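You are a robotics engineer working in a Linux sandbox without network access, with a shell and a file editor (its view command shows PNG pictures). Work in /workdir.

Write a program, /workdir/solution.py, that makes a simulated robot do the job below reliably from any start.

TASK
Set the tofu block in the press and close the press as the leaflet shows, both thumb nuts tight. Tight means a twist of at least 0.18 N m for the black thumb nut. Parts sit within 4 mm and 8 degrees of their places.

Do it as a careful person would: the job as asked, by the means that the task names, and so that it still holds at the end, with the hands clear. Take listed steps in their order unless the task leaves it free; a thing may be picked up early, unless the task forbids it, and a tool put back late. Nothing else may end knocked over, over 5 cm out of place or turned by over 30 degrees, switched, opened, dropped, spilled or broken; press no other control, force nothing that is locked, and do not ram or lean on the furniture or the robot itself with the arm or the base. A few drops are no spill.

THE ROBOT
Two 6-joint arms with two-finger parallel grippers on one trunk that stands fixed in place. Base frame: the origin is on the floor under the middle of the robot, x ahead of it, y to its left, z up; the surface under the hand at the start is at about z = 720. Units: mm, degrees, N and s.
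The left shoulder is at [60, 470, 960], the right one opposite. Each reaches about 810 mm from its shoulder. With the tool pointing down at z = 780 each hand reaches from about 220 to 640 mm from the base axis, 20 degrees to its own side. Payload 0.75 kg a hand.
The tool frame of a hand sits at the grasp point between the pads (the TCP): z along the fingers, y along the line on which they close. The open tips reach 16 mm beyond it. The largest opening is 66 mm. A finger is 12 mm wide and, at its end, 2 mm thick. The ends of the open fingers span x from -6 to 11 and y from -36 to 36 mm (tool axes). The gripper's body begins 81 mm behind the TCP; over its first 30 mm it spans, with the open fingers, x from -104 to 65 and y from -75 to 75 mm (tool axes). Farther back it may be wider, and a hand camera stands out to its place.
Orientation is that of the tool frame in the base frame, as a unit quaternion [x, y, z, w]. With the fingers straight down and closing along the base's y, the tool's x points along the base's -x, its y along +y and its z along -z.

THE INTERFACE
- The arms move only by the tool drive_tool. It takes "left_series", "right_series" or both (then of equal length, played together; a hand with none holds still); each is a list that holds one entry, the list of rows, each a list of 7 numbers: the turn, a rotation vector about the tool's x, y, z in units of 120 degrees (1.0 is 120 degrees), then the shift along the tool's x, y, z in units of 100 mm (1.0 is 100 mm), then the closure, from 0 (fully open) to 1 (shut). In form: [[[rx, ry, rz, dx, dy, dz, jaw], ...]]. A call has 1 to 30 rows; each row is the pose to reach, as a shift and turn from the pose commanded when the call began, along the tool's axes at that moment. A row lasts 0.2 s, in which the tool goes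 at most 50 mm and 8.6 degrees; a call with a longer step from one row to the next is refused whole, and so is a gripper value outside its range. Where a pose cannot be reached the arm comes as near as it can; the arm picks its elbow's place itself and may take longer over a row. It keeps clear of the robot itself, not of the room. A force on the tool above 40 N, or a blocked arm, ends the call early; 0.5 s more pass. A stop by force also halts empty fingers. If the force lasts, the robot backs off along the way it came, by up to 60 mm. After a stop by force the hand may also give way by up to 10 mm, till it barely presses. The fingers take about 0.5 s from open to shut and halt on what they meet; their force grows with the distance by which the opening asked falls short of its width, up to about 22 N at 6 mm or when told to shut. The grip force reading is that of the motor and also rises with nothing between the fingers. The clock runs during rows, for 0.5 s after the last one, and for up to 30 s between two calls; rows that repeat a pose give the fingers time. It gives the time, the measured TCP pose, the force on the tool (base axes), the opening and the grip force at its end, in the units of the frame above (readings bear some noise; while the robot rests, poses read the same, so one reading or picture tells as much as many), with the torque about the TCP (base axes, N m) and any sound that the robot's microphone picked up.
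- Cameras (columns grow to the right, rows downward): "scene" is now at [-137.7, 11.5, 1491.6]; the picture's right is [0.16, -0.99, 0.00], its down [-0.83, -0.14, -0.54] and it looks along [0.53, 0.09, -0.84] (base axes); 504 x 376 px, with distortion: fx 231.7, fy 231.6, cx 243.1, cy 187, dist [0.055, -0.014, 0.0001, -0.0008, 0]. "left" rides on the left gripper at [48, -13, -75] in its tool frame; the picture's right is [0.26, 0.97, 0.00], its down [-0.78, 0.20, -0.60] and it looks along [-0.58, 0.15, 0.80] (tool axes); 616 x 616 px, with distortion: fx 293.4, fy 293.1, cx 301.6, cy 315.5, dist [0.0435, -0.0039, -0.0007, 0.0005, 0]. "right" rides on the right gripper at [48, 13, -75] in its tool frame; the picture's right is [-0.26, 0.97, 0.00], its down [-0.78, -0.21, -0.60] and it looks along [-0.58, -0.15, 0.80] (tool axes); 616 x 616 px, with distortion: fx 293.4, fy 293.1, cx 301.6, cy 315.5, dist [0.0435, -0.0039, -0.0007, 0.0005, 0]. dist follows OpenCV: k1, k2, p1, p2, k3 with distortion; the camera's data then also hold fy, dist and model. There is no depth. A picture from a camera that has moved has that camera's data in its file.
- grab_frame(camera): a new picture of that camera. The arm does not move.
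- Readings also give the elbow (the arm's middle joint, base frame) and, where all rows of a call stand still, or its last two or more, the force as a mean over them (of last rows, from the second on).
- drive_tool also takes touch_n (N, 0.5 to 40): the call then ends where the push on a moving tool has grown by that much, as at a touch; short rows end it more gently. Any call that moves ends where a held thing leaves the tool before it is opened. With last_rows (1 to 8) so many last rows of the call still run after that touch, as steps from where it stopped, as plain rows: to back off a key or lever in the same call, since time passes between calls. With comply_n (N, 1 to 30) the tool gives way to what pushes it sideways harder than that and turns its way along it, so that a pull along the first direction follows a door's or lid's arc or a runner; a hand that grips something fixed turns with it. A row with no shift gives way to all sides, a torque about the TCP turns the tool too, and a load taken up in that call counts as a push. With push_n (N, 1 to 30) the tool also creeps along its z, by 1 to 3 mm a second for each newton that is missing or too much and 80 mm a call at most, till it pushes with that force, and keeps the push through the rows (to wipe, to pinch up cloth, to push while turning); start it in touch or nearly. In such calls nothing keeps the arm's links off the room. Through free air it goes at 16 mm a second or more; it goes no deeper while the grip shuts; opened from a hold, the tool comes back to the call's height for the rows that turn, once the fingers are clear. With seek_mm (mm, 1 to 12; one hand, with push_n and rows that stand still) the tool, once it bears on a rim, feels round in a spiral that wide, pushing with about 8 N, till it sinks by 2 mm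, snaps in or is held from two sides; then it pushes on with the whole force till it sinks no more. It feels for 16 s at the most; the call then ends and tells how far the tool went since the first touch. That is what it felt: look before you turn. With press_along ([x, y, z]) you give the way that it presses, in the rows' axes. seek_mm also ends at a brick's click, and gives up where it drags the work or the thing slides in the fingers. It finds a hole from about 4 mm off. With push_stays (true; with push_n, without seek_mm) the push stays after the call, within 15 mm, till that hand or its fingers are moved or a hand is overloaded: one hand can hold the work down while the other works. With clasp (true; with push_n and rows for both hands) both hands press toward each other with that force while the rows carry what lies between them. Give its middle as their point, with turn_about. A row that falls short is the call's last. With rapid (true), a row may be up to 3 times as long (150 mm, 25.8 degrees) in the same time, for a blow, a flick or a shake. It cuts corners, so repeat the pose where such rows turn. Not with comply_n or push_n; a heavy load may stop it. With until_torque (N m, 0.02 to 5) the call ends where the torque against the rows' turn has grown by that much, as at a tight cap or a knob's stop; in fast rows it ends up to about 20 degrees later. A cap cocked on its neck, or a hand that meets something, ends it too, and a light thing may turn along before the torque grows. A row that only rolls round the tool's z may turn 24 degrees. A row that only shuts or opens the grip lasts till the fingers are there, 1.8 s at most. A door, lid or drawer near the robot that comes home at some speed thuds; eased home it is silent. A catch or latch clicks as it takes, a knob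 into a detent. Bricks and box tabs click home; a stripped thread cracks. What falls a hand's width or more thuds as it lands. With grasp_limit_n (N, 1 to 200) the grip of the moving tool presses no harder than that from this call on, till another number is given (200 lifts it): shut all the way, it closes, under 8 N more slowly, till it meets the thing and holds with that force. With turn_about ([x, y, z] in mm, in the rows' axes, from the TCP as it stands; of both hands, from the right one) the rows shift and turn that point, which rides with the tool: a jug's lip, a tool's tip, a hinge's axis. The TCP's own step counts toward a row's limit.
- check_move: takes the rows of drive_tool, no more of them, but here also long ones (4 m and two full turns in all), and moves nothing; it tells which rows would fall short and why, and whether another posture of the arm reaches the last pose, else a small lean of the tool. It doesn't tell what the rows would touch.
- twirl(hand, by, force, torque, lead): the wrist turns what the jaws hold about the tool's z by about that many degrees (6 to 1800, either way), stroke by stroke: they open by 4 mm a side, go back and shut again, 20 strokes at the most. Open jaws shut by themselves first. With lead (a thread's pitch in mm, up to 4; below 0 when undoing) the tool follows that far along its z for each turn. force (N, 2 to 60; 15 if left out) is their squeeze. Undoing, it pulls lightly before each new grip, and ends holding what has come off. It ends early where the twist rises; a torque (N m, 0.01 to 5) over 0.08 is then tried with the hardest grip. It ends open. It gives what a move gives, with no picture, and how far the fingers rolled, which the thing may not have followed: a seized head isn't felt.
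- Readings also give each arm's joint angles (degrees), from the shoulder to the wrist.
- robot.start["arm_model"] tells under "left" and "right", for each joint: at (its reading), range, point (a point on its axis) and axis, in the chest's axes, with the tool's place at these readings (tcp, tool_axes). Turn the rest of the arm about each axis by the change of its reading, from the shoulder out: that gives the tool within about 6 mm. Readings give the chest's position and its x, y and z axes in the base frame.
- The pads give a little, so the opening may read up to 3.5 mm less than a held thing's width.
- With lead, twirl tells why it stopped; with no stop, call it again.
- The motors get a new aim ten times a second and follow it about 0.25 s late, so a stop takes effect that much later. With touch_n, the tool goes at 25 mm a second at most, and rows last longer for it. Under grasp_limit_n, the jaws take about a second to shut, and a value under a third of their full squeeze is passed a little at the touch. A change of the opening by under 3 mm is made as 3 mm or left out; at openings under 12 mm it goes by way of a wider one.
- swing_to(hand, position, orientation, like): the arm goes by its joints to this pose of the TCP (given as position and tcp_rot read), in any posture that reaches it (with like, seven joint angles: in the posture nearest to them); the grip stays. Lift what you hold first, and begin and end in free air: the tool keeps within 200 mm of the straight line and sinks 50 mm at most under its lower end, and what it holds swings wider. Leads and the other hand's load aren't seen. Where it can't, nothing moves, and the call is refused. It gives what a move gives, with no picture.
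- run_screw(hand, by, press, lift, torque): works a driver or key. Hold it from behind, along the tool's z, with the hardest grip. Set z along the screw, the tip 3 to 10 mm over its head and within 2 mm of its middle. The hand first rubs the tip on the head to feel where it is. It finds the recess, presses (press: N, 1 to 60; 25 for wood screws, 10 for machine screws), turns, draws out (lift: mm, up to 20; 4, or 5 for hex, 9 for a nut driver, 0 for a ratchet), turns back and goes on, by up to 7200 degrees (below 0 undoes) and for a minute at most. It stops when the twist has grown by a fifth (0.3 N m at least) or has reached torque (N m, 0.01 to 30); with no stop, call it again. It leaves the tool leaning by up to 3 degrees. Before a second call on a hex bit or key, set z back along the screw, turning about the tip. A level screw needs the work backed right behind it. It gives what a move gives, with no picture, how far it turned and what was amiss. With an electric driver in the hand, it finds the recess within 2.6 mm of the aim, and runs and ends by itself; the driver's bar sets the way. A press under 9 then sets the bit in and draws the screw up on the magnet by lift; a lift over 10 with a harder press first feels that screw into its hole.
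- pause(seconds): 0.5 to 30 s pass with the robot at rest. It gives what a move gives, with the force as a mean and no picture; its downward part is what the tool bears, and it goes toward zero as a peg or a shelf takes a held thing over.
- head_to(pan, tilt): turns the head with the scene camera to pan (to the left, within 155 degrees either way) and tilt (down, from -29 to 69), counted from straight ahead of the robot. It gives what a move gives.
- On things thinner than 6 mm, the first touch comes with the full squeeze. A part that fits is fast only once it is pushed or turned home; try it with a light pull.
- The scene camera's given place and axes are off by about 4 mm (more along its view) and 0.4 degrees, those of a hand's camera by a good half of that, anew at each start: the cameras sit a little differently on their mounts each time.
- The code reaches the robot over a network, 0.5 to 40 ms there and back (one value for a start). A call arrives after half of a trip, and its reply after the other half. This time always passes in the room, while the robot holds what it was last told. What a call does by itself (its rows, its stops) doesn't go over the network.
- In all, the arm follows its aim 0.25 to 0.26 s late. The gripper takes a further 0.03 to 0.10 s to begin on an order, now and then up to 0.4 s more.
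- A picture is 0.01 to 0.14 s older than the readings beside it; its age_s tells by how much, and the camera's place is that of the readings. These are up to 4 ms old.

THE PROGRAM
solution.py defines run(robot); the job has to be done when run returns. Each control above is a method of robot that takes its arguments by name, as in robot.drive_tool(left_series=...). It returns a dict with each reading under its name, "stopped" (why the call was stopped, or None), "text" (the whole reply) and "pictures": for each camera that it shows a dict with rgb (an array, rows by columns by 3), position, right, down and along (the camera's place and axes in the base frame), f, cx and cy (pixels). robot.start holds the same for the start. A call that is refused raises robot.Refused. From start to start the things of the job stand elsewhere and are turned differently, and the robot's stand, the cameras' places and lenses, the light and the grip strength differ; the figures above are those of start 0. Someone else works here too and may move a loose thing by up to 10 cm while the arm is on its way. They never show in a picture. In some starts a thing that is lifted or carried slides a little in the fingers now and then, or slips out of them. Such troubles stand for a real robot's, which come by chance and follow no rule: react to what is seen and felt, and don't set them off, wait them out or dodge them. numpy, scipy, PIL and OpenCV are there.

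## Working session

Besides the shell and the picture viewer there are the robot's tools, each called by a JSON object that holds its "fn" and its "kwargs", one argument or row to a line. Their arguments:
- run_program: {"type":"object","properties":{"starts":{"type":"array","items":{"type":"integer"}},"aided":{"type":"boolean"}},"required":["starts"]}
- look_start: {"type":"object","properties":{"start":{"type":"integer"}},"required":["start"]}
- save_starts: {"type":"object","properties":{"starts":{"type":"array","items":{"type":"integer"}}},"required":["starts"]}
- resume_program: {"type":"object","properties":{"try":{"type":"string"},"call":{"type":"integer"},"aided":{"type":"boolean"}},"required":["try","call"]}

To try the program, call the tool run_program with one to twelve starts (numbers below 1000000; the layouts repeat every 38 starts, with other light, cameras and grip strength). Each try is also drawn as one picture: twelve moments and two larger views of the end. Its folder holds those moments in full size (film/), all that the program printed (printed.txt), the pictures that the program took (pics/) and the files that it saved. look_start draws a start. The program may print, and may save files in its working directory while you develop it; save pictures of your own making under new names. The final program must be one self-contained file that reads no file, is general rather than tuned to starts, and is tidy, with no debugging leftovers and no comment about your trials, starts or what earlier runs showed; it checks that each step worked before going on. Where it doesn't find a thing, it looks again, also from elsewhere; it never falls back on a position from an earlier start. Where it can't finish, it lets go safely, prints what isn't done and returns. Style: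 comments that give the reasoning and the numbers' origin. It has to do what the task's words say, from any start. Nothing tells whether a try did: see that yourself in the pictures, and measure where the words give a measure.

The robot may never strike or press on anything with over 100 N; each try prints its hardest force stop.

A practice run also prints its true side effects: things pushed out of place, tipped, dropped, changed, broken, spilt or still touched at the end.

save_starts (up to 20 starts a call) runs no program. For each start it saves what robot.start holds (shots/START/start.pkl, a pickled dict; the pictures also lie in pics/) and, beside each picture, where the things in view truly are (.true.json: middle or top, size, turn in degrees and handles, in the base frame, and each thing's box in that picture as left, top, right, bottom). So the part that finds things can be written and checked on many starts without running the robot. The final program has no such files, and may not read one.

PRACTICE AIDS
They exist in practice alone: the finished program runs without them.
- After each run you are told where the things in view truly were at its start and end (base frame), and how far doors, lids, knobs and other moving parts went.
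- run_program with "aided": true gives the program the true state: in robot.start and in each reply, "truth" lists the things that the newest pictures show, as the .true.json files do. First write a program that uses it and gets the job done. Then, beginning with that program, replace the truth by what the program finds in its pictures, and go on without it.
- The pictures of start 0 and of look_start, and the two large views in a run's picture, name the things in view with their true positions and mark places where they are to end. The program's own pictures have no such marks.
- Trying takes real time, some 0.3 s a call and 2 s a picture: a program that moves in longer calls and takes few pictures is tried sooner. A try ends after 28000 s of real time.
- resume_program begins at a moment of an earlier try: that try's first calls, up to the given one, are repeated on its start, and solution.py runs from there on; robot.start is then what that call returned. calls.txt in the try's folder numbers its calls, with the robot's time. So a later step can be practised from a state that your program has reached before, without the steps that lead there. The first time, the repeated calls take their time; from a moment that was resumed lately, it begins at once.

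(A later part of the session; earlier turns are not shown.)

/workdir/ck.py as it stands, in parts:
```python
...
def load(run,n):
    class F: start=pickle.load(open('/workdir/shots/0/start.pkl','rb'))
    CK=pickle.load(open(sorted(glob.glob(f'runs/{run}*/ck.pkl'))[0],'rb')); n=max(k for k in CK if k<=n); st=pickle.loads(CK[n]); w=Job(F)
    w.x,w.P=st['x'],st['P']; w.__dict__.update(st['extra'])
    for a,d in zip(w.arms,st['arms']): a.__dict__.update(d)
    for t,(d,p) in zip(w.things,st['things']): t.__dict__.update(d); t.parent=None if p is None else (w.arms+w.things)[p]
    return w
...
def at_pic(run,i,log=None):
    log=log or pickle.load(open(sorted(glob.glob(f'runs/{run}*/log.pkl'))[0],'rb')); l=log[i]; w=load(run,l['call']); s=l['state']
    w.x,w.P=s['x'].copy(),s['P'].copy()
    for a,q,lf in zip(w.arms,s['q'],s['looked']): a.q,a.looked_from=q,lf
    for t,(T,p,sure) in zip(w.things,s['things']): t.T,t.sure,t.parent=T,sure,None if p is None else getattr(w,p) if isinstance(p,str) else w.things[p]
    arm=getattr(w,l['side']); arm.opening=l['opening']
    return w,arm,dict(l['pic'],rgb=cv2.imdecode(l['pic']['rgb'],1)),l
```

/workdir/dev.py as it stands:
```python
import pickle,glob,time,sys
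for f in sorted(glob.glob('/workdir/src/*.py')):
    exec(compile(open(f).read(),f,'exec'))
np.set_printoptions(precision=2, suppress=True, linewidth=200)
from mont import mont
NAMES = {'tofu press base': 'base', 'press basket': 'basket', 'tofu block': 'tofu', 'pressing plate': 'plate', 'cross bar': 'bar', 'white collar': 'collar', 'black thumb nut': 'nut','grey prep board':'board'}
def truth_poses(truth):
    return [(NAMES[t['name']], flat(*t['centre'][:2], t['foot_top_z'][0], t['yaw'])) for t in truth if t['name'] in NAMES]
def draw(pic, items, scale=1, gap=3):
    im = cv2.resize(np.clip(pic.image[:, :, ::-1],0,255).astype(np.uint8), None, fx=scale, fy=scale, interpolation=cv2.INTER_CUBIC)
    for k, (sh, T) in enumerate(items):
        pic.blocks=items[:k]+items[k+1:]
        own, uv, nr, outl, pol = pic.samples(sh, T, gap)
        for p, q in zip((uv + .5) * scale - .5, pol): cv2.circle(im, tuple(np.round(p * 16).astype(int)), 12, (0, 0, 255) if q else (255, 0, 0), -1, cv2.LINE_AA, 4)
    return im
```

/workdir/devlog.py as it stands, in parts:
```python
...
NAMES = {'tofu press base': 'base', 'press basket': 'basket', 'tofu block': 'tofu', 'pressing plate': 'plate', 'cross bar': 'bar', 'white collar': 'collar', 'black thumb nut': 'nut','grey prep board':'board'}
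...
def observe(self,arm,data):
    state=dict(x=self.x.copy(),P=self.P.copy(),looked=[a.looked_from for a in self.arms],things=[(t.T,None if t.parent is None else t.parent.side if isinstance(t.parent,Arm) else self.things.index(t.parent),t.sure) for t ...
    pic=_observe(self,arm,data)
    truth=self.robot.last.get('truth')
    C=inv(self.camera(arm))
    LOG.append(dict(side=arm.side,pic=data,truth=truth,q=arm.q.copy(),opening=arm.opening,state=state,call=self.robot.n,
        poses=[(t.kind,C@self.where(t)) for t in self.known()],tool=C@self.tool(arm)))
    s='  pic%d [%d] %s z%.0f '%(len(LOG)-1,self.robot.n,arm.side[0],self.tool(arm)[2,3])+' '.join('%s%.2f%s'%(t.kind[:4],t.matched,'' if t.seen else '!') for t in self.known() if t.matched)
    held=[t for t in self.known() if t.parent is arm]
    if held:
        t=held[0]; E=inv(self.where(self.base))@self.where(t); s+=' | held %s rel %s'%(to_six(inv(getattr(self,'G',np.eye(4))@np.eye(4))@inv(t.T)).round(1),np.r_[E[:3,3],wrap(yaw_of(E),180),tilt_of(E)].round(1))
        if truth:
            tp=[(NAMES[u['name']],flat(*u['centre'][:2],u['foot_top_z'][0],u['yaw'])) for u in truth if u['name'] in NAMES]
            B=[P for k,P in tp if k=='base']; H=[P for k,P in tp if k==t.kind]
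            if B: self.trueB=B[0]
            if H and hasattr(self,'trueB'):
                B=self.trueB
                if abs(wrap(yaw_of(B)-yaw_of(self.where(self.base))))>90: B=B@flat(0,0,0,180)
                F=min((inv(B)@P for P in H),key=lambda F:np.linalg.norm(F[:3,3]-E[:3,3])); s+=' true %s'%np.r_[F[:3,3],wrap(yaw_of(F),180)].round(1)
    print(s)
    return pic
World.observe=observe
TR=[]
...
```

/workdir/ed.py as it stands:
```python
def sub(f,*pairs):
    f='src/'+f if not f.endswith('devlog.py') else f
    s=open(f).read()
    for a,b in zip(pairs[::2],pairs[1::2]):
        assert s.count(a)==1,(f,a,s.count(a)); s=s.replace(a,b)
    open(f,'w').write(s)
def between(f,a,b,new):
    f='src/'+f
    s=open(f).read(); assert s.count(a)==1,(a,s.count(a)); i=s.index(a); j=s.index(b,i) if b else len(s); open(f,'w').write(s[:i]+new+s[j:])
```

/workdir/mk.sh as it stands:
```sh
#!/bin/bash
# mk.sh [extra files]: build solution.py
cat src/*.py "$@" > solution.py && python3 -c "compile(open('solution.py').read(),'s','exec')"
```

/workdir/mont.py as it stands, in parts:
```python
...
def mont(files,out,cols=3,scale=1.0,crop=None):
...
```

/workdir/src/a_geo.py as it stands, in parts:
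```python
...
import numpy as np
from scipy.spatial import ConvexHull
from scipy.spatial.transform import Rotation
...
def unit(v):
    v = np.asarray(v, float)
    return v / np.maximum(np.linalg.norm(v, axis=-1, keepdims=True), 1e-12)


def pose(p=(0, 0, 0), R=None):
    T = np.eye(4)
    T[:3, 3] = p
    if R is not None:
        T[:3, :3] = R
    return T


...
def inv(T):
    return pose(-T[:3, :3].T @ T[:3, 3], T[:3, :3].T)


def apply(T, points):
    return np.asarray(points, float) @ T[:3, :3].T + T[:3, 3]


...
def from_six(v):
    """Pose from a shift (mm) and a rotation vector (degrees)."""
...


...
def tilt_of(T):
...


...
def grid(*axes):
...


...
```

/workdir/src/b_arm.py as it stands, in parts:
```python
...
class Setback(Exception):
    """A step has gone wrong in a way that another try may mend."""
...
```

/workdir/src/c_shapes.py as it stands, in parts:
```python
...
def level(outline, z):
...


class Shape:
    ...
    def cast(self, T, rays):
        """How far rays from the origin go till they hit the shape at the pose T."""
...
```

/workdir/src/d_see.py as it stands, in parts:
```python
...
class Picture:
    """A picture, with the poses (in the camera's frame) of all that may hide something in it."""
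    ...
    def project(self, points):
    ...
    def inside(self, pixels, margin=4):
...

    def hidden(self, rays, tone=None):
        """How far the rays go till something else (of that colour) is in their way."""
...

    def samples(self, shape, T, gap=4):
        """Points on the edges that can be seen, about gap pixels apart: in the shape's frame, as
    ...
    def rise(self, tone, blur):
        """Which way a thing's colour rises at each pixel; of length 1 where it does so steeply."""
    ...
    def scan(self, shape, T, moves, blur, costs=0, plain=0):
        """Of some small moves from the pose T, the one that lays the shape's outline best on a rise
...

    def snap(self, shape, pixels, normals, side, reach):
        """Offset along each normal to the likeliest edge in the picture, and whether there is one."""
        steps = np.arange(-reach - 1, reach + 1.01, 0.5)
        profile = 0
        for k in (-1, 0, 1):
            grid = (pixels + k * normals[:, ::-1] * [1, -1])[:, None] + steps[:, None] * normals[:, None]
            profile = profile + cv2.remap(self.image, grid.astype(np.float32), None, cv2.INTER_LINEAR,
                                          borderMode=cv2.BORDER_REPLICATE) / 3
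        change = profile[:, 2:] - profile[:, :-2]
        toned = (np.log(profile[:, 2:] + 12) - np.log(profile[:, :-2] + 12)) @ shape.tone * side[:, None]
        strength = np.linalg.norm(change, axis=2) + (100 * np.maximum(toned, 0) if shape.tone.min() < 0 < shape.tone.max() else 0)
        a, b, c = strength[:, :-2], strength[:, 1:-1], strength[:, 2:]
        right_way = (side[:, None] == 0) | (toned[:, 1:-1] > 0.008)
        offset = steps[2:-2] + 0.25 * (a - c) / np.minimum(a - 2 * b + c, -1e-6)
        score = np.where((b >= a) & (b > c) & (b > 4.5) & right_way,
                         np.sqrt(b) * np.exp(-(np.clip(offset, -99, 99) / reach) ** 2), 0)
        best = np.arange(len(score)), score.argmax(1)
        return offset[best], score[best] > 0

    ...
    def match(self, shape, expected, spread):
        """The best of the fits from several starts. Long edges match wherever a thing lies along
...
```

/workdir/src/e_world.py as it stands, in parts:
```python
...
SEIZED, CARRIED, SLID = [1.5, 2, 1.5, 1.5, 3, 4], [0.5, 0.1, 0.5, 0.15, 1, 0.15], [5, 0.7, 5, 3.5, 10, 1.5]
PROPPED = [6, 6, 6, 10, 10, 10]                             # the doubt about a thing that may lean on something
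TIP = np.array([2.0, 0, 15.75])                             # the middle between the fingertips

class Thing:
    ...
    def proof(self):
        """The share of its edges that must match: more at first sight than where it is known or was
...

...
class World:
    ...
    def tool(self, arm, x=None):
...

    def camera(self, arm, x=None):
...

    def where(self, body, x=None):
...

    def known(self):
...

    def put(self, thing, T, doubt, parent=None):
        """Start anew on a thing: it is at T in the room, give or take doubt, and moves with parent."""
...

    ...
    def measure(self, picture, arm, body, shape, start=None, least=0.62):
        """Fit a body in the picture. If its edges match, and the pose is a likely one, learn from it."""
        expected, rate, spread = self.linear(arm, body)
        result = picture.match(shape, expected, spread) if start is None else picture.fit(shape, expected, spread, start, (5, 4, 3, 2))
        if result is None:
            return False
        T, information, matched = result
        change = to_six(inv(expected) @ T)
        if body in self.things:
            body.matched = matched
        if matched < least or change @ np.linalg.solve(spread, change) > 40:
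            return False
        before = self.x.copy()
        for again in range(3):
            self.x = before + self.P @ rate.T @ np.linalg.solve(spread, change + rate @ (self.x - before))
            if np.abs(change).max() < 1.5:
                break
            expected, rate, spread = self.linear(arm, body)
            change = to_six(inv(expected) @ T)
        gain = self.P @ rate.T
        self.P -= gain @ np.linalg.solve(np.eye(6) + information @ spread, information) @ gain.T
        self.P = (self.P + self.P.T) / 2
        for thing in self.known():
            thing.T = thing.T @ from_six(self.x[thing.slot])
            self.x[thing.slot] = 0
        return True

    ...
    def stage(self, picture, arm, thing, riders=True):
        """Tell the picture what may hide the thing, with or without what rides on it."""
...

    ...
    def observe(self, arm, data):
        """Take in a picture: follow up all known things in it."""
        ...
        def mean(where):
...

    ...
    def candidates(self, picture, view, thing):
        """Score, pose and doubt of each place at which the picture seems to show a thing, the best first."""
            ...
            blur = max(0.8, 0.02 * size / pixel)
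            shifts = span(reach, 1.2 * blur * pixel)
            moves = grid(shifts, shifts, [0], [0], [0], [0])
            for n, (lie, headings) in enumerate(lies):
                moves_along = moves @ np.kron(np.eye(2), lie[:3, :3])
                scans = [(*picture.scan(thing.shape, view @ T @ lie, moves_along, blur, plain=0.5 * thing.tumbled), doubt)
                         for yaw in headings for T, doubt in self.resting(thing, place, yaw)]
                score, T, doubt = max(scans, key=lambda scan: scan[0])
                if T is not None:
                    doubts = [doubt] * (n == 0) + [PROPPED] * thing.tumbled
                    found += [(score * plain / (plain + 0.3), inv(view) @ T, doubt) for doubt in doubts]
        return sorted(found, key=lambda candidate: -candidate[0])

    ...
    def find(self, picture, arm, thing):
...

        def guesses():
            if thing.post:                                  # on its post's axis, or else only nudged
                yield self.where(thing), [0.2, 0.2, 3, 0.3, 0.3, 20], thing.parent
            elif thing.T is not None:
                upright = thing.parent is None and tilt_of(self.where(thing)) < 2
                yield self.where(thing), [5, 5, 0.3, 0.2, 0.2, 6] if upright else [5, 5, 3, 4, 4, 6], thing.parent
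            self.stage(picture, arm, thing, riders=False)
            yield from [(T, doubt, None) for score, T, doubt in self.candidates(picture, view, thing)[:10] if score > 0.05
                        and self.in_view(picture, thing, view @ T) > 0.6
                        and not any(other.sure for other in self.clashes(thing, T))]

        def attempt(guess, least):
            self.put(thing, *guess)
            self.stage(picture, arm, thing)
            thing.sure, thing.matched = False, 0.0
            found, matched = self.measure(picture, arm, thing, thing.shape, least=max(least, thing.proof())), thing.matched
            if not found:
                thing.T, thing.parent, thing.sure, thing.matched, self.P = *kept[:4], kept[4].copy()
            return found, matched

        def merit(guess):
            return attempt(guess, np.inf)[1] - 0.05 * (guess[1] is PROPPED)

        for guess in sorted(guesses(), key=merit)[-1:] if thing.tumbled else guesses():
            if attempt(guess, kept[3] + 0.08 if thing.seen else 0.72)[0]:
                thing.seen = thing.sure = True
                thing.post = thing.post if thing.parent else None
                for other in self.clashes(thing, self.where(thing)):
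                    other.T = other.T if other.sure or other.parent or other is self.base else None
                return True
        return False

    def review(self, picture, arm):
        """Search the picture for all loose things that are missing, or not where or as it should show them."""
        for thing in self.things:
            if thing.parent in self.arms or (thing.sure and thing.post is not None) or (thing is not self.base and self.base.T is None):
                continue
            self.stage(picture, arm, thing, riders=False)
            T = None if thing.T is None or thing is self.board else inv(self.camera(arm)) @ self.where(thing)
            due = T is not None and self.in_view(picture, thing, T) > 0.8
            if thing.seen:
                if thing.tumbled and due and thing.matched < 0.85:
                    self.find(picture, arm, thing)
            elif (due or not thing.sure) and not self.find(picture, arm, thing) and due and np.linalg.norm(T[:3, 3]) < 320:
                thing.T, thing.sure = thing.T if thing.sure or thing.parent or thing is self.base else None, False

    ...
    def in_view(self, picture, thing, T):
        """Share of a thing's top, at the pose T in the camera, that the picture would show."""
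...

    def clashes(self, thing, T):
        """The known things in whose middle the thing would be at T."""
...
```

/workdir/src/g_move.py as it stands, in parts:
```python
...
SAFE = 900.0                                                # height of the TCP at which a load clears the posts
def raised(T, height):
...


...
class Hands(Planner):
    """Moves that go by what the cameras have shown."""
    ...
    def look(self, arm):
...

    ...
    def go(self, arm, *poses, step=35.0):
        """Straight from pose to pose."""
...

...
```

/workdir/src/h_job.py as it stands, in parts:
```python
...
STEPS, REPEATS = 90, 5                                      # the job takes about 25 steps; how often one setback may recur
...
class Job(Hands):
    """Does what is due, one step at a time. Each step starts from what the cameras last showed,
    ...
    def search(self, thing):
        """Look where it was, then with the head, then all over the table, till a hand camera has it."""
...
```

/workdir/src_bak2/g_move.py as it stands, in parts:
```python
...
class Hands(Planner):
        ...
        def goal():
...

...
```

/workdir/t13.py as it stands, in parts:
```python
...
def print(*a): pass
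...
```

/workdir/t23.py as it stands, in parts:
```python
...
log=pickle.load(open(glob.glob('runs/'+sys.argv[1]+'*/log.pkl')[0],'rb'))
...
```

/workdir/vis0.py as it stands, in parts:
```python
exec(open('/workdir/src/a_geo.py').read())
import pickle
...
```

```bash
cd /workdir && export OMP_NUM_THREADS=1 OPENBLAS_NUM_THREADS=1 && cat > t35.py <<'E'
"""t35.py RUN idx kind : crops about a thing's true place"""
from ck import *
run=sys.argv[1]; log=pickle.load(open(sorted(glob.glob(f'runs/{run}*/log.pkl'))[0],'rb')); ims=[]
for i in eval(sys.argv[2]):
    w,arm,data,l=at_pic(run,i,log); pic=Picture(data); C=inv(w.camera(arm))
    for u in l['truth'] or []:
        if NAMES.get(u['name'])==sys.argv[3]:
            p=apply(C,u['centre']); c=pic.project(p); r=int(293*float(sys.argv[4])/np.linalg.norm(p))
            if not pic.inside(c): continue
            print(i,{k:v for k,v in u.items() if k not in('name',)})
            im=cv2.getRectSubPix(data['rgb'],(2*r,2*r),tuple(map(float,c)))
            im=(255*(cv2.resize(im,(300,300),interpolation=cv2.INTER_CUBIC)/255.)**0.6).astype(np.uint8)[::-1,::-1,::-1].copy()
            cv2.putText(im,'%d t%s'%(i,u.get('tilt')),(5,20),0,0.6,(0,255,255),2); ims.append(im)
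mont(ims[:20],'v/a.png',5,1)
E
python3 t35.py 031_start5 "range(98,112)" nut 35 | cut -c1-250 | head -8
```

```text
98 {'centre': [353.0, -317.0, 740.0], 'size': [36.0, 31.0, 23.0], 'yaw': 13.0, 'tilt': 0, 'foot_top_z': [729.0, 752.0]}
98 {'centre': [488.0, -123.0, 740.0], 'size': [36.0, 31.0, 23.0], 'yaw': -100.0, 'tilt': 0, 'foot_top_z': [729.0, 752.0]}
99 {'centre': [353.0, -317.0, 740.0], 'size': [36.0, 31.0, 23.0], 'yaw': 13.0, 'tilt': 0, 'foot_top_z': [729.0, 752.0]}
99 {'centre': [488.0, -123.0, 740.0], 'size': [36.0, 31.0, 23.0], 'yaw': -100.0, 'tilt': 0, 'foot_top_z': [729.0, 752.0]}
100 {'centre': [353.0, -316.0, 770.0], 'size': [36.0, 31.0, 23.0], 'yaw': 12.0, 'tilt': 3, 'foot_top_z': [758.0, 783.0]}
100 {'centre': [488.0, -123.0, 740.0], 'size': [36.0, 31.0, 23.0], 'yaw': -100.0, 'tilt': 0, 'foot_top_z': [729.0, 752.0]}
101 {'centre': [414.0, -290.0, 740.0], 'size': [36.0, 31.0, 23.0], 'yaw': 42.0, 'tilt': 180, 'foot_top_z': [729.0, 752.0]}
101 {'centre': [488.0, -123.0, 740.0], 'size': [36.0, 31.0, 23.0], 'yaw': -100.0, 'tilt': 0, 'foot_top_z': [729.0, 752.0]}
```

View /workdir/v/a.png

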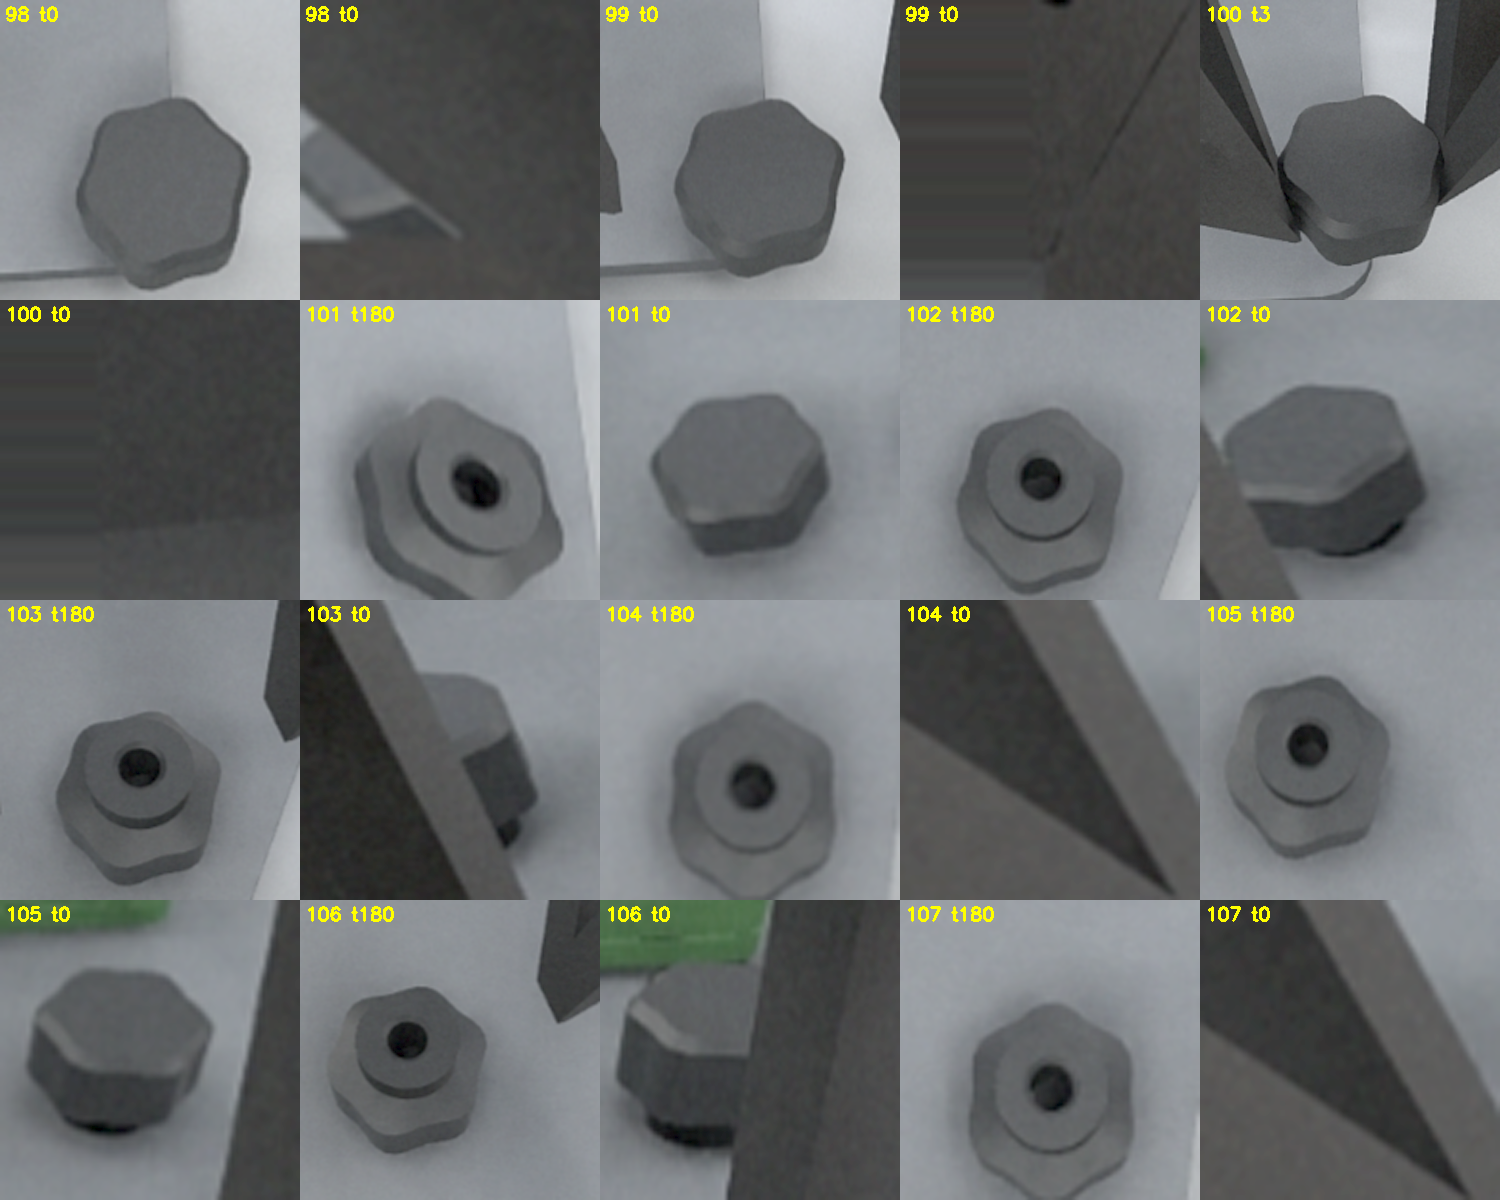

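```bash
cd /workdir && export OMP_NUM_THREADS=1 OPENBLAS_NUM_THREADS=1 && cp -r src src_bak5 && cat > e1.py <<'E'
from ed import *
sub('a_geo.py','from scipy.spatial import ConvexHull','from scipy.spatial import ConvexHull, KDTree')
sub('d_see.py','''    def snap(self, shape, pixels''','''    def climb(self, shape, T, doubt):
        """Scan for a shape that may be off in all six ways, by ever smaller moves at random."""
        middle = pose((shape.low + shape.high) / 2)
        size = np.linalg.norm(shape.high - shape.low) * self.focal[0] / np.linalg.norm((T @ middle)[:3, 3])
        moves = np.random.default_rng(0).normal(size=(2000, 6)) * doubt
        moves[:, :3] -= np.cross(np.radians(moves[:, 3:]), middle[:3, 3])
        for scale in 0.8 ** np.arange(10):
            score, best = self.scan(shape, T, np.r_[moves * scale, np.zeros((1, 6))], max(0.8, 0.02 * size * scale), plain=0.5)
            T = T if best is None else best
        return T

    def strays(self, shape, T):
        """Share of the picture's edges within a shape's outline that none of its own explains."""
        points = apply(T, shape.cloud)
        slants = np.clip(points[:, :2] / points[:, 2:], -1.2, 1.2)
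        rays = unit(level(grid(*[np.arange(a, b, 1.5 / self.focal[0]) for a, b in zip(slants.min(0), slants.max(0))]), 1))
        pixels = self.project(100 * rays[shape.cast(T, rays) < self.hidden(rays)])
        pixels = pixels[self.inside(pixels)]
        columns, rows = pixels.round().astype(int).T
        steep = np.maximum(np.linalg.norm(self.rise((0, 1, 0), 1)[rows, columns], axis=1) - 0.5, 0)
        apart = KDTree(self.samples(shape, T, 2)[1]).query(pixels)[0]
        return steep @ (apart > 2.5 + 0.5 * self.focal[0] / points[:, 2].mean()) / (steep.sum() + 1)

    def snap(self, shape, pixels''')
E
python3 e1.py && cat > t36.py <<'E'
"""t36.py RUN idx thing-index : list all tumbled guesses with matched, strays, error"""
from ck import *
run=sys.argv[1]; log=pickle.load(open(sorted(glob.glob(f'runs/{run}*/log.pkl'))[0],'rb')); ims=[]
for i in eval(sys.argv[2]):
    w,arm,data,l=at_pic(run,i,log); t=w.things[int(sys.argv[3])]
    for o in w.things: o.tumbled=False; o.width=56
    t.T=None; t.sure=False; t.parent=None; t.tumbled=True; t.seen=False; t.matched=0
    pic=w.observe(arm,data); t0=time.process_time(); C=inv(w.camera(arm)); w.stage(pic,arm,t)
    tr=[(np.array(u['centre']),u['tilt']) for u in l['truth'] or [] if NAMES.get(u['name'])==t.kind]
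    cs=[c for c in w.candidates(pic,C,t) if c[0]>0.05 and w.in_view(pic,t,C@c[1])>0.6][:12]; print(i,tr,'%.1fs'%(time.process_time()-t0)); out=[]
    for score,T,doubt in cs:
        V=C@T; t0=time.process_time()
        if doubt is PROPPED: V=pic.climb(t.shape,V,doubt); doubt=[2,2,2,3,3,3]
        r=pic.match(t.shape,V,np.diag(np.square(doubt,dtype=float))+np.diag([.5,.5,.5,.1,.1,.1]))
        if r:
            U=inv(C)@r[0]; c=apply(U,(t.shape.low+t.shape.high)/2); s=pic.strays(t.shape,r[0])
            out.append((r[2]-s,'   scan %.2f tilt0 %3.0f %s -> tilt %3.0f low %5.1f matched %.2f strays %.2f err %.0f  %.1fs'%(score,tilt_of(T),'P' if doubt[3]==3 else '-',tilt_of(U),apply(U,t.shape.cloud)[:,2].min()-729,r[2],s,min([np.linalg.norm(c-a) for a,b in tr],default=-1),time.process_time()-t0)))
    for m,s in sorted(out,reverse=True)[:5]: print('%.2f'%m,s)
E
python3 t36.py 031_start1 "[23,24,25,26,33,35]" 5 > o1.txt & python3 t36.py 031_start5 "range(101,108)" 6 > o2.txt; wait; cat o1.txt o2.txt
```

```text
23 [(array([489., 178., 762.]), 20)] 7.3s
0.76    scan 0.37 tilt0   0 P -> tilt  20 low  -0.1 matched 0.94 strays 0.19 err 1  1.8s
0.18    scan 0.35 tilt0 180 P -> tilt 157 low  -1.1 matched 0.84 strays 0.66 err 1  1.6s
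0.17    scan 0.37 tilt0   0 - -> tilt   0 low   1.2 matched 0.49 strays 0.32 err 10  0.6s
0.08    scan 0.38 tilt0  90 P -> tilt  87 low  -7.7 matched 0.81 strays 0.73 err 26  2.0s
0.03    scan 0.17 tilt0  90 P -> tilt  99 low -12.0 matched 0.58 strays 0.55 err 245  0.7s
24 [(array([489., 178., 762.]), 20)] 9.7s
0.77    scan 0.34 tilt0   0 P -> tilt  20 low  -0.4 matched 0.99 strays 0.22 err 1  4.3s
0.23    scan 0.34 tilt0   0 - -> tilt   1 low   1.3 matched 0.58 strays 0.35 err 10  0.8s
-0.06    scan 0.39 tilt0  90 P -> tilt  89 low -15.7 matched 0.76 strays 0.83 err 18  2.8s
-0.25    scan 0.13 tilt0   0 P -> tilt  19 low  -0.9 matched 0.27 strays 0.52 err 106  4.1s
-0.25    scan 0.34 tilt0  90 P -> tilt  84 low  -7.8 matched 0.44 strays 0.69 err 42  2.5s
25 [(array([489., 178., 762.]), 20)] 9.1s
0.78    scan 0.34 tilt0   0 P -> tilt  20 low  -0.4 matched 0.99 strays 0.21 err 1  4.3s
0.54    scan 0.07 tilt0 101 P -> tilt 126 low  10.7 matched 0.98 strays 0.44 err 209  0.9s
0.24    scan 0.34 tilt0   0 - -> tilt   1 low   0.8 matched 0.60 strays 0.36 err 10  1.0s
0.09    scan 0.25 tilt0 180 P -> tilt 160 low  -0.3 matched 0.87 strays 0.78 err 1  2.8s
-0.04    scan 0.12 tilt0  99 P -> tilt  98 low   6.8 matched 0.52 strays 0.56 err 145  1.5s
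26 [(array([489., 178., 762.]), 20)] 11.4s
0.29    scan 0.23 tilt0 180 P -> tilt 158 low  -6.4 matched 0.47 strays 0.18 err 482  1.5s
0.11    scan 0.27 tilt0   0 P -> tilt  19 low -18.5 matched 0.37 strays 0.26 err 397  1.5s
-0.02    scan 0.27 tilt0   0 - -> tilt   0 low   0.4 matched 0.24 strays 0.26 err 407  0.2s
-0.06    scan 0.25 tilt0  90 P -> tilt 120 low -11.2 matched 0.34 strays 0.40 err 440  1.5s
-0.07    scan 0.25 tilt0   0 P -> tilt   8 low  -4.9 matched 0.34 strays 0.41 err 11  4.3s
33 [(array([489., 178., 762.]), 20)] 8.8s
0.78    scan 0.34 tilt0   0 P -> tilt  20 low  -0.6 matched 0.99 strays 0.21 err 1  3.6s
0.19    scan 0.34 tilt0   0 - -> tilt   1 low   0.0 matched 0.55 strays 0.37 err 11  0.7s
-0.14    scan 0.30 tilt0 180 P -> tilt 178 low  13.9 matched 0.71 strays 0.84 err 7  2.3s
-0.35    scan 0.24 tilt0  90 P -> tilt  89 low  -4.5 matched 0.31 strays 0.66 err 255  1.3s
-0.37    scan 0.36 tilt0  90 P -> tilt  90 low -10.2 matched 0.49 strays 0.85 err 27  3.3s
35 [(array([489., 178., 762.]), 20)] 8.3s
0.79    scan 0.30 tilt0   0 P -> tilt  20 low   1.2 matched 0.95 strays 0.16 err 1  2.5s
0.31    scan 0.27 tilt0 180 P -> tilt 158 low  -0.1 matched 0.69 strays 0.38 err 1  1.0s
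-0.01    scan 0.30 tilt0   0 - -> tilt   0 low   0.1 matched 0.34 strays 0.36 err 13  0.5s
-0.07    scan 0.18 tilt0   0 - -> tilt   0 low   0.6 matched 0.42 strays 0.49 err 122  0.4s
-0.10    scan 0.24 tilt0 180 P -> tilt 163 low -14.1 matched 0.65 strays 0.75 err 162  0.7s
101 [(array([ 414., -290.,  740.]), 180), (array([ 488., -123.,  740.]), 0)] 6.3s
0.83    scan 0.49 tilt0   0 - -> tilt   0 low   0.6 matched 0.88 strays 0.05 err 9  0.1s
0.71    scan 0.52 tilt0 180 P -> tilt 177 low   0.6 matched 0.85 strays 0.14 err 10  0.8s
0.38    scan 0.45 tilt0  58 P -> tilt  37 low   9.5 matched 0.68 strays 0.31 err 23  0.6s
0.30    scan 0.53 tilt0   0 - -> tilt   0 low  -0.2 matched 0.83 strays 0.53 err 11  0.2s
0.21    scan 0.40 tilt0  90 P -> tilt 115 low  -1.2 matched 0.57 strays 0.36 err 15  0.8s
102 [(array([ 414., -290.,  740.]), 180), (array([ 488., -123.,  740.]), 0)] 6.7s
0.88    scan 0.35 tilt0   0 - -> tilt   0 low   0.4 matched 0.95 strays 0.07 err 9  0.0s
0.85    scan 0.35 tilt0   0 P -> tilt   2 low   2.3 matched 0.91 strays 0.05 err 12  0.5s
0.82    scan 0.50 tilt0 180 P -> tilt 179 low  -0.8 matched 0.90 strays 0.08 err 10  1.0s
0.25    scan 0.37 tilt0  90 P -> tilt 126 low  -5.1 matched 0.62 strays 0.37 err 12  1.0s
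0.22    scan 0.52 tilt0   0 P -> tilt   9 low  -2.3 matched 0.85 strays 0.62 err 11  0.9s
103 [(array([ 414., -290.,  740.]), 180), (array([ 488., -123.,  740.]), 0)] 7.8s
0.73    scan 0.55 tilt0 180 P -> tilt 180 low  -0.8 matched 0.87 strays 0.14 err 10  1.9s
0.20    scan 0.54 tilt0   0 P -> tilt   1 low  -5.1 matched 0.87 strays 0.67 err 11  1.5s
0.10    scan 0.54 tilt0   0 - -> tilt   0 low  -2.5 matched 0.70 strays 0.59 err 11  0.5s
0.10    scan 0.45 tilt0  90 P -> tilt 121 low  -8.7 matched 0.59 strays 0.49 err 12  1.4s
0.04    scan 0.10 tilt0  90 P -> tilt 101 low -21.1 matched 0.30 strays 0.26 err 119  1.1s
104 [(array([ 414., -290.,  740.]), 180), (array([ 488., -123.,  740.]), 0)] 9.9s
0.76    scan 0.49 tilt0 180 P -> tilt 179 low   1.3 matched 0.83 strays 0.07 err 10  1.0s
0.35    scan 0.44 tilt0  58 P -> tilt  52 low  -5.1 matched 0.73 strays 0.39 err 8  0.8s
0.33    scan 0.09 tilt0  90 P -> tilt  81 low -24.4 matched 0.56 strays 0.23 err 117  0.9s
0.29    scan 0.08 tilt0 180 P -> tilt 151 low -35.1 matched 0.39 strays 0.09 err 124  0.6s
0.28    scan 0.33 tilt0  90 P -> tilt  49 low  -2.5 matched 0.68 strays 0.40 err 10  1.2s
105 [(array([ 414., -290.,  740.]), 180), (array([ 488., -123.,  740.]), 0)] 8.1s
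0.83    scan 0.47 tilt0   0 - -> tilt   0 low   0.3 matched 0.96 strays 0.13 err 9  0.1s
0.78    scan 0.50 tilt0 180 P -> tilt 179 low  -0.7 matched 0.88 strays 0.10 err 10  1.0s
0.78    scan 0.47 tilt0   0 P -> tilt   6 low   2.1 matched 0.80 strays 0.02 err 13  0.9s
0.60    scan 0.13 tilt0   0 P -> tilt   3 low  -2.9 matched 0.80 strays 0.20 err 251  0.2s
0.59    scan 0.13 tilt0   0 - -> tilt   0 low   0.5 matched 0.82 strays 0.23 err 242  0.1s
106 [(array([ 414., -290.,  740.]), 180), (array([ 488., -123.,  740.]), 0)] 9.7s
0.85    scan 0.21 tilt0   0 - -> tilt   0 low   0.8 matched 0.92 strays 0.07 err 10  0.2s
0.76    scan 0.55 tilt0 180 P -> tilt 180 low  -1.0 matched 0.88 strays 0.12 err 10  1.7s
0.32    scan 0.23 tilt0  58 P -> tilt  69 low  -3.9 matched 0.49 strays 0.17 err 8  0.4s
0.17    scan 0.11 tilt0 180 P -> tilt 149 low -21.8 matched 0.61 strays 0.45 err 118  0.7s
0.14    scan 0.52 tilt0   0 P -> tilt  10 low  -5.3 matched 0.78 strays 0.64 err 11  1.4s
107 [(array([ 414., -290.,  740.]), 180), (array([ 488., -123.,  740.]), 0)] 10.6s
0.75    scan 0.49 tilt0 180 P -> tilt 179 low   1.6 matched 0.83 strays 0.07 err 10  0.9s
0.37    scan 0.06 tilt0 104 P -> tilt 120 low  13.8 matched 0.37 strays 0.00 err 163  0.5s
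0.29    scan 0.44 tilt0  58 P -> tilt  49 low  -4.3 matched 0.71 strays 0.43 err 9  0.7s
0.21    scan 0.51 tilt0   0 P -> tilt   8 low   2.0 matched 0.82 strays 0.61 err 12  0.7s
0.21    scan 0.51 tilt0   0 - -> tilt   0 low   0.4 matched 0.81 strays 0.60 err 11  0.2s
```

```bash
cd /workdir && export OMP_NUM_THREADS=1 OPENBLAS_NUM_THREADS=1 && cat > t37.py <<'E'
"""strays of true matches"""
from ck import *
from multiprocessing import Pool
def one(run):
    log=pickle.load(open(sorted(glob.glob(f'runs/{run}*/log.pkl'))[0],'rb')); out=[]
    for i in range(10,min(len(log),110),3):
        try: w,arm,data,l=at_pic(run,i,log)
        except Exception as e: continue
        for o in w.things: o.tumbled=False; o.width=56
        pic=w.observe(arm,data); C=inv(w.camera(arm))
        for t in w.known():
            if t.seen and t not in(w.base,w.board) and t.post is None:
                w.stage(pic,arm,t); T=C@w.where(t)
                t0=time.process_time(); s=pic.strays(t.shape,T)
                out.append((t.kind+('*' if t.parent is arm else ''),t.matched,s,w.in_view(pic,t,T),np.linalg.norm(T[:3,3]),time.process_time()-t0,run,i))
    return out
R=sum(Pool(2).map(one,['031_start%d'%k for k in (4,8,10,11,23,37)],1),[]); pickle.dump(R,open('strays.pkl','wb'))
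for k in sorted({r[0] for r in R}):
    A=np.array([r[1:6] for r in R if r[0]==k and (r[3]>0.6 or '*' in k)]); 
    if len(A): print(k,len(A),'matched',np.percentile(A[:,0],[2,10,50]),'strays',np.percentile(A[:,1],[50,90,98,100]),'t',A[:,4].mean().round(2))
E
time python3 t37.py
```

```text
bar 31 matched [0.88 0.89 0.98] strays [0.09 0.2  0.28 0.29] t 0.02
bar* 11 matched [0.84 0.89 0.94] strays [0.12 0.14 0.15 0.16] t 0.39
basket 16 matched [0.73 0.91 0.95] strays [0.23 0.29 0.33 0.35] t 0.06
basket* 9 matched [0.86 0.9  0.98] strays [0.18 0.26 0.27 0.27] t 0.45
collar 49 matched [0.7  0.76 0.9 ] strays [0.07 0.14 0.21 0.21] t 0.01
collar* 27 matched [0.76 0.85 0.97] strays [0.2  0.26 0.44 0.59] t 0.02
nut 77 matched [0.74 0.79 0.89] strays [0.02 0.11 0.21 0.24] t 0.04
nut* 25 matched [0.75 0.76 0.82] strays [0.06 0.11 0.12 0.12] t 0.07
plate 22 matched [0.83 0.88 0.97] strays [0.14 0.27 0.37 0.42] t 0.03
plate* 10 matched [0.77 0.89 0.94] strays [0.23 0.33 0.33 0.33] t 0.22
tofu 13 matched [0.93 0.97 0.99] strays [0.43 0.75 0.8  0.81] t 0.04
tofu* 4 matched [0.67 0.67 0.7 ] strays [0.61 0.75 0.78 0.78] t 0.24
real	3m45.165s
user	6m38.140s
sys	0m24.042s
```

```bash
cd /workdir && export OMP_NUM_THREADS=1 OPENBLAS_NUM_THREADS=1 && cat > e1.py <<'E'
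from ed import *
sub('e_world.py','''        if body in self.things:
            body.matched = matched
''','''        if body in self.things:
            # A thing has much the same outline either way up. The tofu's edges are too faint for this test.
            if body.tumbled and body.parent not in self.arms and body is not self.tofu:
                matched -= max(0, picture.strays(shape, T) - 0.3)
            body.matched = matched
''',
'''PROPPED = [6, 6, 6, 10, 10, 10]                             # the doubt about a thing that may lean on something
''','''PROPPED = [6, 6, 6, 10, 10, 10]                             # the doubt about a thing that may lean on something
''',
'''                if T is not None:
                    doubts = [doubt] * (n == 0) + [PROPPED] * thing.tumbled
                    found += [(score * plain / (plain + 0.3), inv(view) @ T, doubt) for doubt in doubts]
''','''                if T is not None:
                    doubts = [doubt] * (n == 0) + [None] * thing.tumbled
                    found += [(score * plain / (plain + 0.3), inv(view) @ T, doubt) for doubt in doubts]
''')
E
grep -n "doubt\[2:\]" src/*.py; cat > e1.py <<'E'
from ed import *
sub('e_world.py','''        if body in self.things:
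            body.matched = matched
''','''        if body in self.things:
            # A thing has much the same outline either way up. The tofu's edges are too faint for this test.
            if body.tumbled and body.parent not in self.arms and body is not self.tofu:
                matched -= max(0, picture.strays(shape, T) - 0.3)
            body.matched = matched
''')
between('e_world.py','''        def guesses():''','''    def review(''','''        def guesses():
            if thing.post:                                  # on its post's axis, or else only nudged
                yield self.where(thing), [0.2, 0.2, 3, 0.3, 0.3, 20], thing.parent
            elif thing.T is not None:
                upright = thing.parent is None and tilt_of(self.where(thing)) < 2
                yield self.where(thing), [5, 5, 0.3, 0.2, 0.2, 6] if upright else [5, 5, 3, 4, 4, 6], thing.parent
            self.stage(picture, arm, thing, riders=False)
            found = [(T, doubt) for score, T, doubt in self.candidates(picture, view, thing) if score > 0.05
                     and self.in_view(picture, thing, view @ T) > 0.6 and not any(other.sure for other in self.clashes(thing, T))]
            yield from [(inv(view) @ picture.climb(thing.shape, view @ T, doubt), [3] * 6, None) if doubt is PROPPED
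                        else (T, doubt, None) for T, doubt in found[:10]]

        def attempt(guess, least):
            """Whether a guess holds, and its merit. One that is free to tilt has to match better."""
            self.put(thing, *guess)
            self.stage(picture, arm, thing)
            thing.sure, thing.matched, freedom = False, 0.0, 0.05 * (guess[1][3] > 2 and thing.tumbled)
            found, matched = self.measure(picture, arm, thing, thing.shape, least=max(least, thing.proof()) + freedom), thing.matched
            if not found:
                thing.T, thing.parent, thing.sure, thing.matched, self.P = *kept[:4], kept[4].copy()
            return found, matched - freedom

        for guess in sorted(guesses(), key=lambda guess: attempt(guess, np.inf)[1])[-1:] if thing.tumbled else guesses():
            if attempt(guess, max(0.72, kept[3] + 0.05) if thing.seen else 0.72)[0]:
                thing.seen = thing.sure = True
                thing.post = thing.post if thing.parent else None
                for other in self.clashes(thing, self.where(thing)):
                    other.T = other.T if other.sure or other.parent or other is self.base else None
                return True
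        return False

''')
sub('e_world.py','thing.matched < 0.85:','thing.matched < 0.8:')
E
python3 e1.py; cat ed.py; python3 t34.py 031_start1 "[23,24,25,26,33,35]" 5 > o1.txt & python3 t34.py 031_start5 "range(101,110)" 6 > o2.txt; wait; cat o1.txt o2.txt
```

```text
src/e_world.py:317:                        self.put(thing, T, [4, 4, *doubt[2:]])
def sub(f,*pairs):
    f='src/'+f if not f.endswith('devlog.py') else f
    s=open(f).read()
    for a,b in zip(pairs[::2],pairs[1::2]):
        assert s.count(a)==1,(f,a,s.count(a)); s=s.replace(a,b)
    open(f,'w').write(s)
def between(f,a,b,new):
    f='src/'+f
    s=open(f).read(); assert s.count(a)==1,(a,s.count(a)); i=s.index(a); j=s.index(b,i) if b else len(s); open(f,'w').write(s[:i]+new+s[j:])
23 True 27.4s ('0.95', array([489., 177., 762.]), 20) [([489.0, 178.0, 762.0], 20)]
24 True 31.7s ('0.99', array([489., 177., 761.]), 20) [([489.0, 178.0, 762.0], 20)]
25 True 31.5s ('0.99', array([489., 178., 761.]), 20) [([489.0, 178.0, 762.0], 20)]
26 False 29.7s False [([489.0, 178.0, 762.0], 20)]
33 True 24.6s ('0.99', array([490., 178., 761.]), 20) [([489.0, 178.0, 762.0], 20)]
35 True 21.2s ('0.95', array([489., 178., 763.]), 20) [([489.0, 178.0, 762.0], 20)]
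101 True 11.5s ('0.86', array([ 404., -292.,  741.]), 177) [([414.0, -290.0, 740.0], 180), ([488.0, -123.0, 740.0], 0)]
102 True 14.9s ('0.90', array([ 405., -292.,  740.]), 179) [([414.0, -290.0, 740.0], 180), ([488.0, -123.0, 740.0], 0)]
103 True 19.0s ('0.87', array([ 405., -292.,  740.]), 180) [([414.0, -290.0, 740.0], 180), ([488.0, -123.0, 740.0], 0)]
104 True 17.4s ('0.77', array([ 405., -292.,  741.]), 179) [([414.0, -290.0, 740.0], 180), ([488.0, -123.0, 740.0], 0)]
105 True 16.4s ('0.88', array([ 405., -292.,  740.]), 179) [([414.0, -290.0, 740.0], 180), ([488.0, -123.0, 740.0], 0)]
106 True 16.2s ('0.88', array([ 405., -292.,  739.]), 180) [([414.0, -290.0, 740.0], 180), ([488.0, -123.0, 740.0], 0)]
107 True 18.3s ('0.85', array([ 404., -292.,  741.]), 179) [([414.0, -290.0, 740.0], 180), ([488.0, -123.0, 740.0], 0)]
108 True 14.4s ('0.88', array([ 404., -292.,  740.]), 179) [([414.0, -290.0, 740.0], 180), ([488.0, -123.0, 740.0], 0)]
109 True 15.1s ('0.90', array([ 405., -293.,  740.]), 180) [([414.0, -290.0, 740.0], 180), ([488.0, -123.0, 740.0], 0)]
```

```bash
cd /workdir && cat > t38.py <<'E'
import glob,re,numpy as np
for f in sorted(glob.glob('runs/0[23]*/out.txt')):
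    L=open(f).read().split('\n')
    try: T={int(l.split()[0]):l for l in open(f.replace('out.txt','trace.txt'))}
    except: continue
    last=''
    for l in L:
        if l.startswith('== ') and 'SETBACK' not in l: last=l
        m=re.search(r'\[(\d+)\] drive_tool STOPPED.*row (\d+).*left the tool',l)
        if m and 'screw' not in last and 'base' not in last:
            n=int(m[1]); P=lambda k: np.array(eval(re.search(r'rows \d+ (\[.*?\])',T[k])[1]))
            ks=[k for k in range(n-6,n) if k in T]
            k0=min(ks,key=lambda k:P(k)[2])
            print(f[5:-8],last[:32],'row',m[2],'of',re.search(r'rows (\d+)',T[n])[1],'calls since low',n-k0,'dt %.1f'%(float(T[n].split()[1])-float(T[k0].split()[1])),'up %.0f side %.0f'%((P(n)-P(k0))[2],np.linalg.norm((P(n)-P(k0))[:2])))
E
python3 t38.py
```

```text
025_start15 == probe -1.0 row 1 of 1 calls since low 4 dt 4.1 up -0 side 10
026_start26 == install tofu left 22 [  2.    row 4 of 8 calls since low 1 dt 1.5 up -0 side 0
028_start0 == install plate left 3 [ -2.    row 7 of 17 calls since low 3 dt 4.5 up 134 side 19
028_start5 == install tofu left 26 [ -2.    row 6 of 18 calls since low 3 dt 4.6 up 131 side 41
028_start5 == install plate left 20 [   5.  row 5 of 5 calls since low 2 dt 3.6 up 34 side 3
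028_start5 == install plate left 19 [   5.  row 8 of 18 calls since low 3 dt 4.6 up 130 side 64
028_start7 == install bar right 18 [   7.   row 5 of 5 calls since low 1 dt 1.3 up 28 side 0
031_start1 == install basket left 2 [-34.   row 7 of 18 calls since low 3 dt 5.8 up 128 side 48
031_start10 == install basket left 6 [-34. - row 5 of 5 calls since low 1 dt 1.5 up 32 side 1
031_start10 == install basket left 7 [ 34. - row 8 of 20 calls since low 3 dt 6.1 up 130 side 27
031_start5 == install plate left 12 [   4.  row 5 of 5 calls since low 1 dt 1.7 up 30 side 0
031_start5 == install nut right 4 [  0.   0 row 7 of 17 calls since low 3 dt 6.1 up 74 side 121
031_start8 == install bar right 20 [-19.    row 4 of 16 calls since low 3 dt 3.9 up 92 side 18
```

```bash
cd /workdir && cat > exp14.py <<'E'

# ---- dev: drop each thing once on its way
RNG=np.random.default_rng(); DROPPED=set(); STEPS=140
_bring=Hands.bring
def bring(self,arm,thing,support,spot,height):
    if thing in DROPPED or support is not self.base: return _bring(self,arm,thing,support,spot,height)
    DROPPED.add(thing); thing.bound_for=self.where(support)@spot
    self.go(arm,raised(self.tool(arm),30),step=8); self.look(arm)
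    now=self.tool(arm); goal=raised(self.where(support)@spot,height)@inv(thing.T)
    top=raised(now,max(0,min(SAFE,goal[2,3]+20)-now[2,3])); way=unit((goal-now)[:3,3]*[1,1,0]); far=min(RNG.uniform(10,110),np.linalg.norm((goal-now)[:2,3]))
    lean=from_six(np.r_[0,0,0,unit(np.r_[RNG.normal(size=2),0])*RNG.uniform(0,22)])[:3,:3]
    mid=pose(top[:3,3]+way*far*0.7,lean@top[:3,:3]); end=pose(top[:3,3]+way*(far*0.7+40),lean@top[:3,:3])
    self.go(arm,top,mid,step=25); arm.jaw=max(0,1-(arm.opening+14)/66); self.go(arm,end,step=20); arm.lost=True
    print('== DROP',thing.kind,'from',self.where(thing)[:3,3].round(),'tilt',round(tilt_of(self.where(thing))))
    raise Setback('dropped %d'%len(DROPPED))
Hands.bring=bring
Job.screw=lambda self,*a,**k: False
E
cat > e1.py <<'E'
from ed import *
sub('/workdir/devlog.py',"""    print(s)
    return pic
""","""    for t in self.things:
        if t.tumbled and t.parent is not arm:
            s+=' || %s est %s'%(t.kind,None if t.T is None else np.r_[apply(self.where(t),(t.shape.low+t.shape.high)/2),tilt_of(self.where(t))].round())
            s+=' true %s'%[np.r_[u['centre'],u['tilt']].astype(int).tolist() for u in truth or [] if NAMES.get(u['name'])==t.kind]
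    print(s)
    return pic
""")
E
python3 e1.py; ./mk.sh exp14.py devlog.py; cat sm.sh
```

```text
#!/bin/bash
# sm.sh RUN : step summary
for f in runs/$1*/out.txt; do echo "#### $f"; awk '/^-- call/{c=$3;t=$5;next} /^==|STOPPED|sound/{printf "%s@%s ",c,t; print} !/^ |^==|^--/{print}' $f | sed 's/  */ /g; s/the commanded pose is now the measured one//' | cut -c1-150 | awk '{k=$0; sub(/^[0-9]*@[0-9.]* /,"",k); if(k==p){n++}else{if(n)print "   (x" n " more)"; n=0; print}; p=k}' ; done
```

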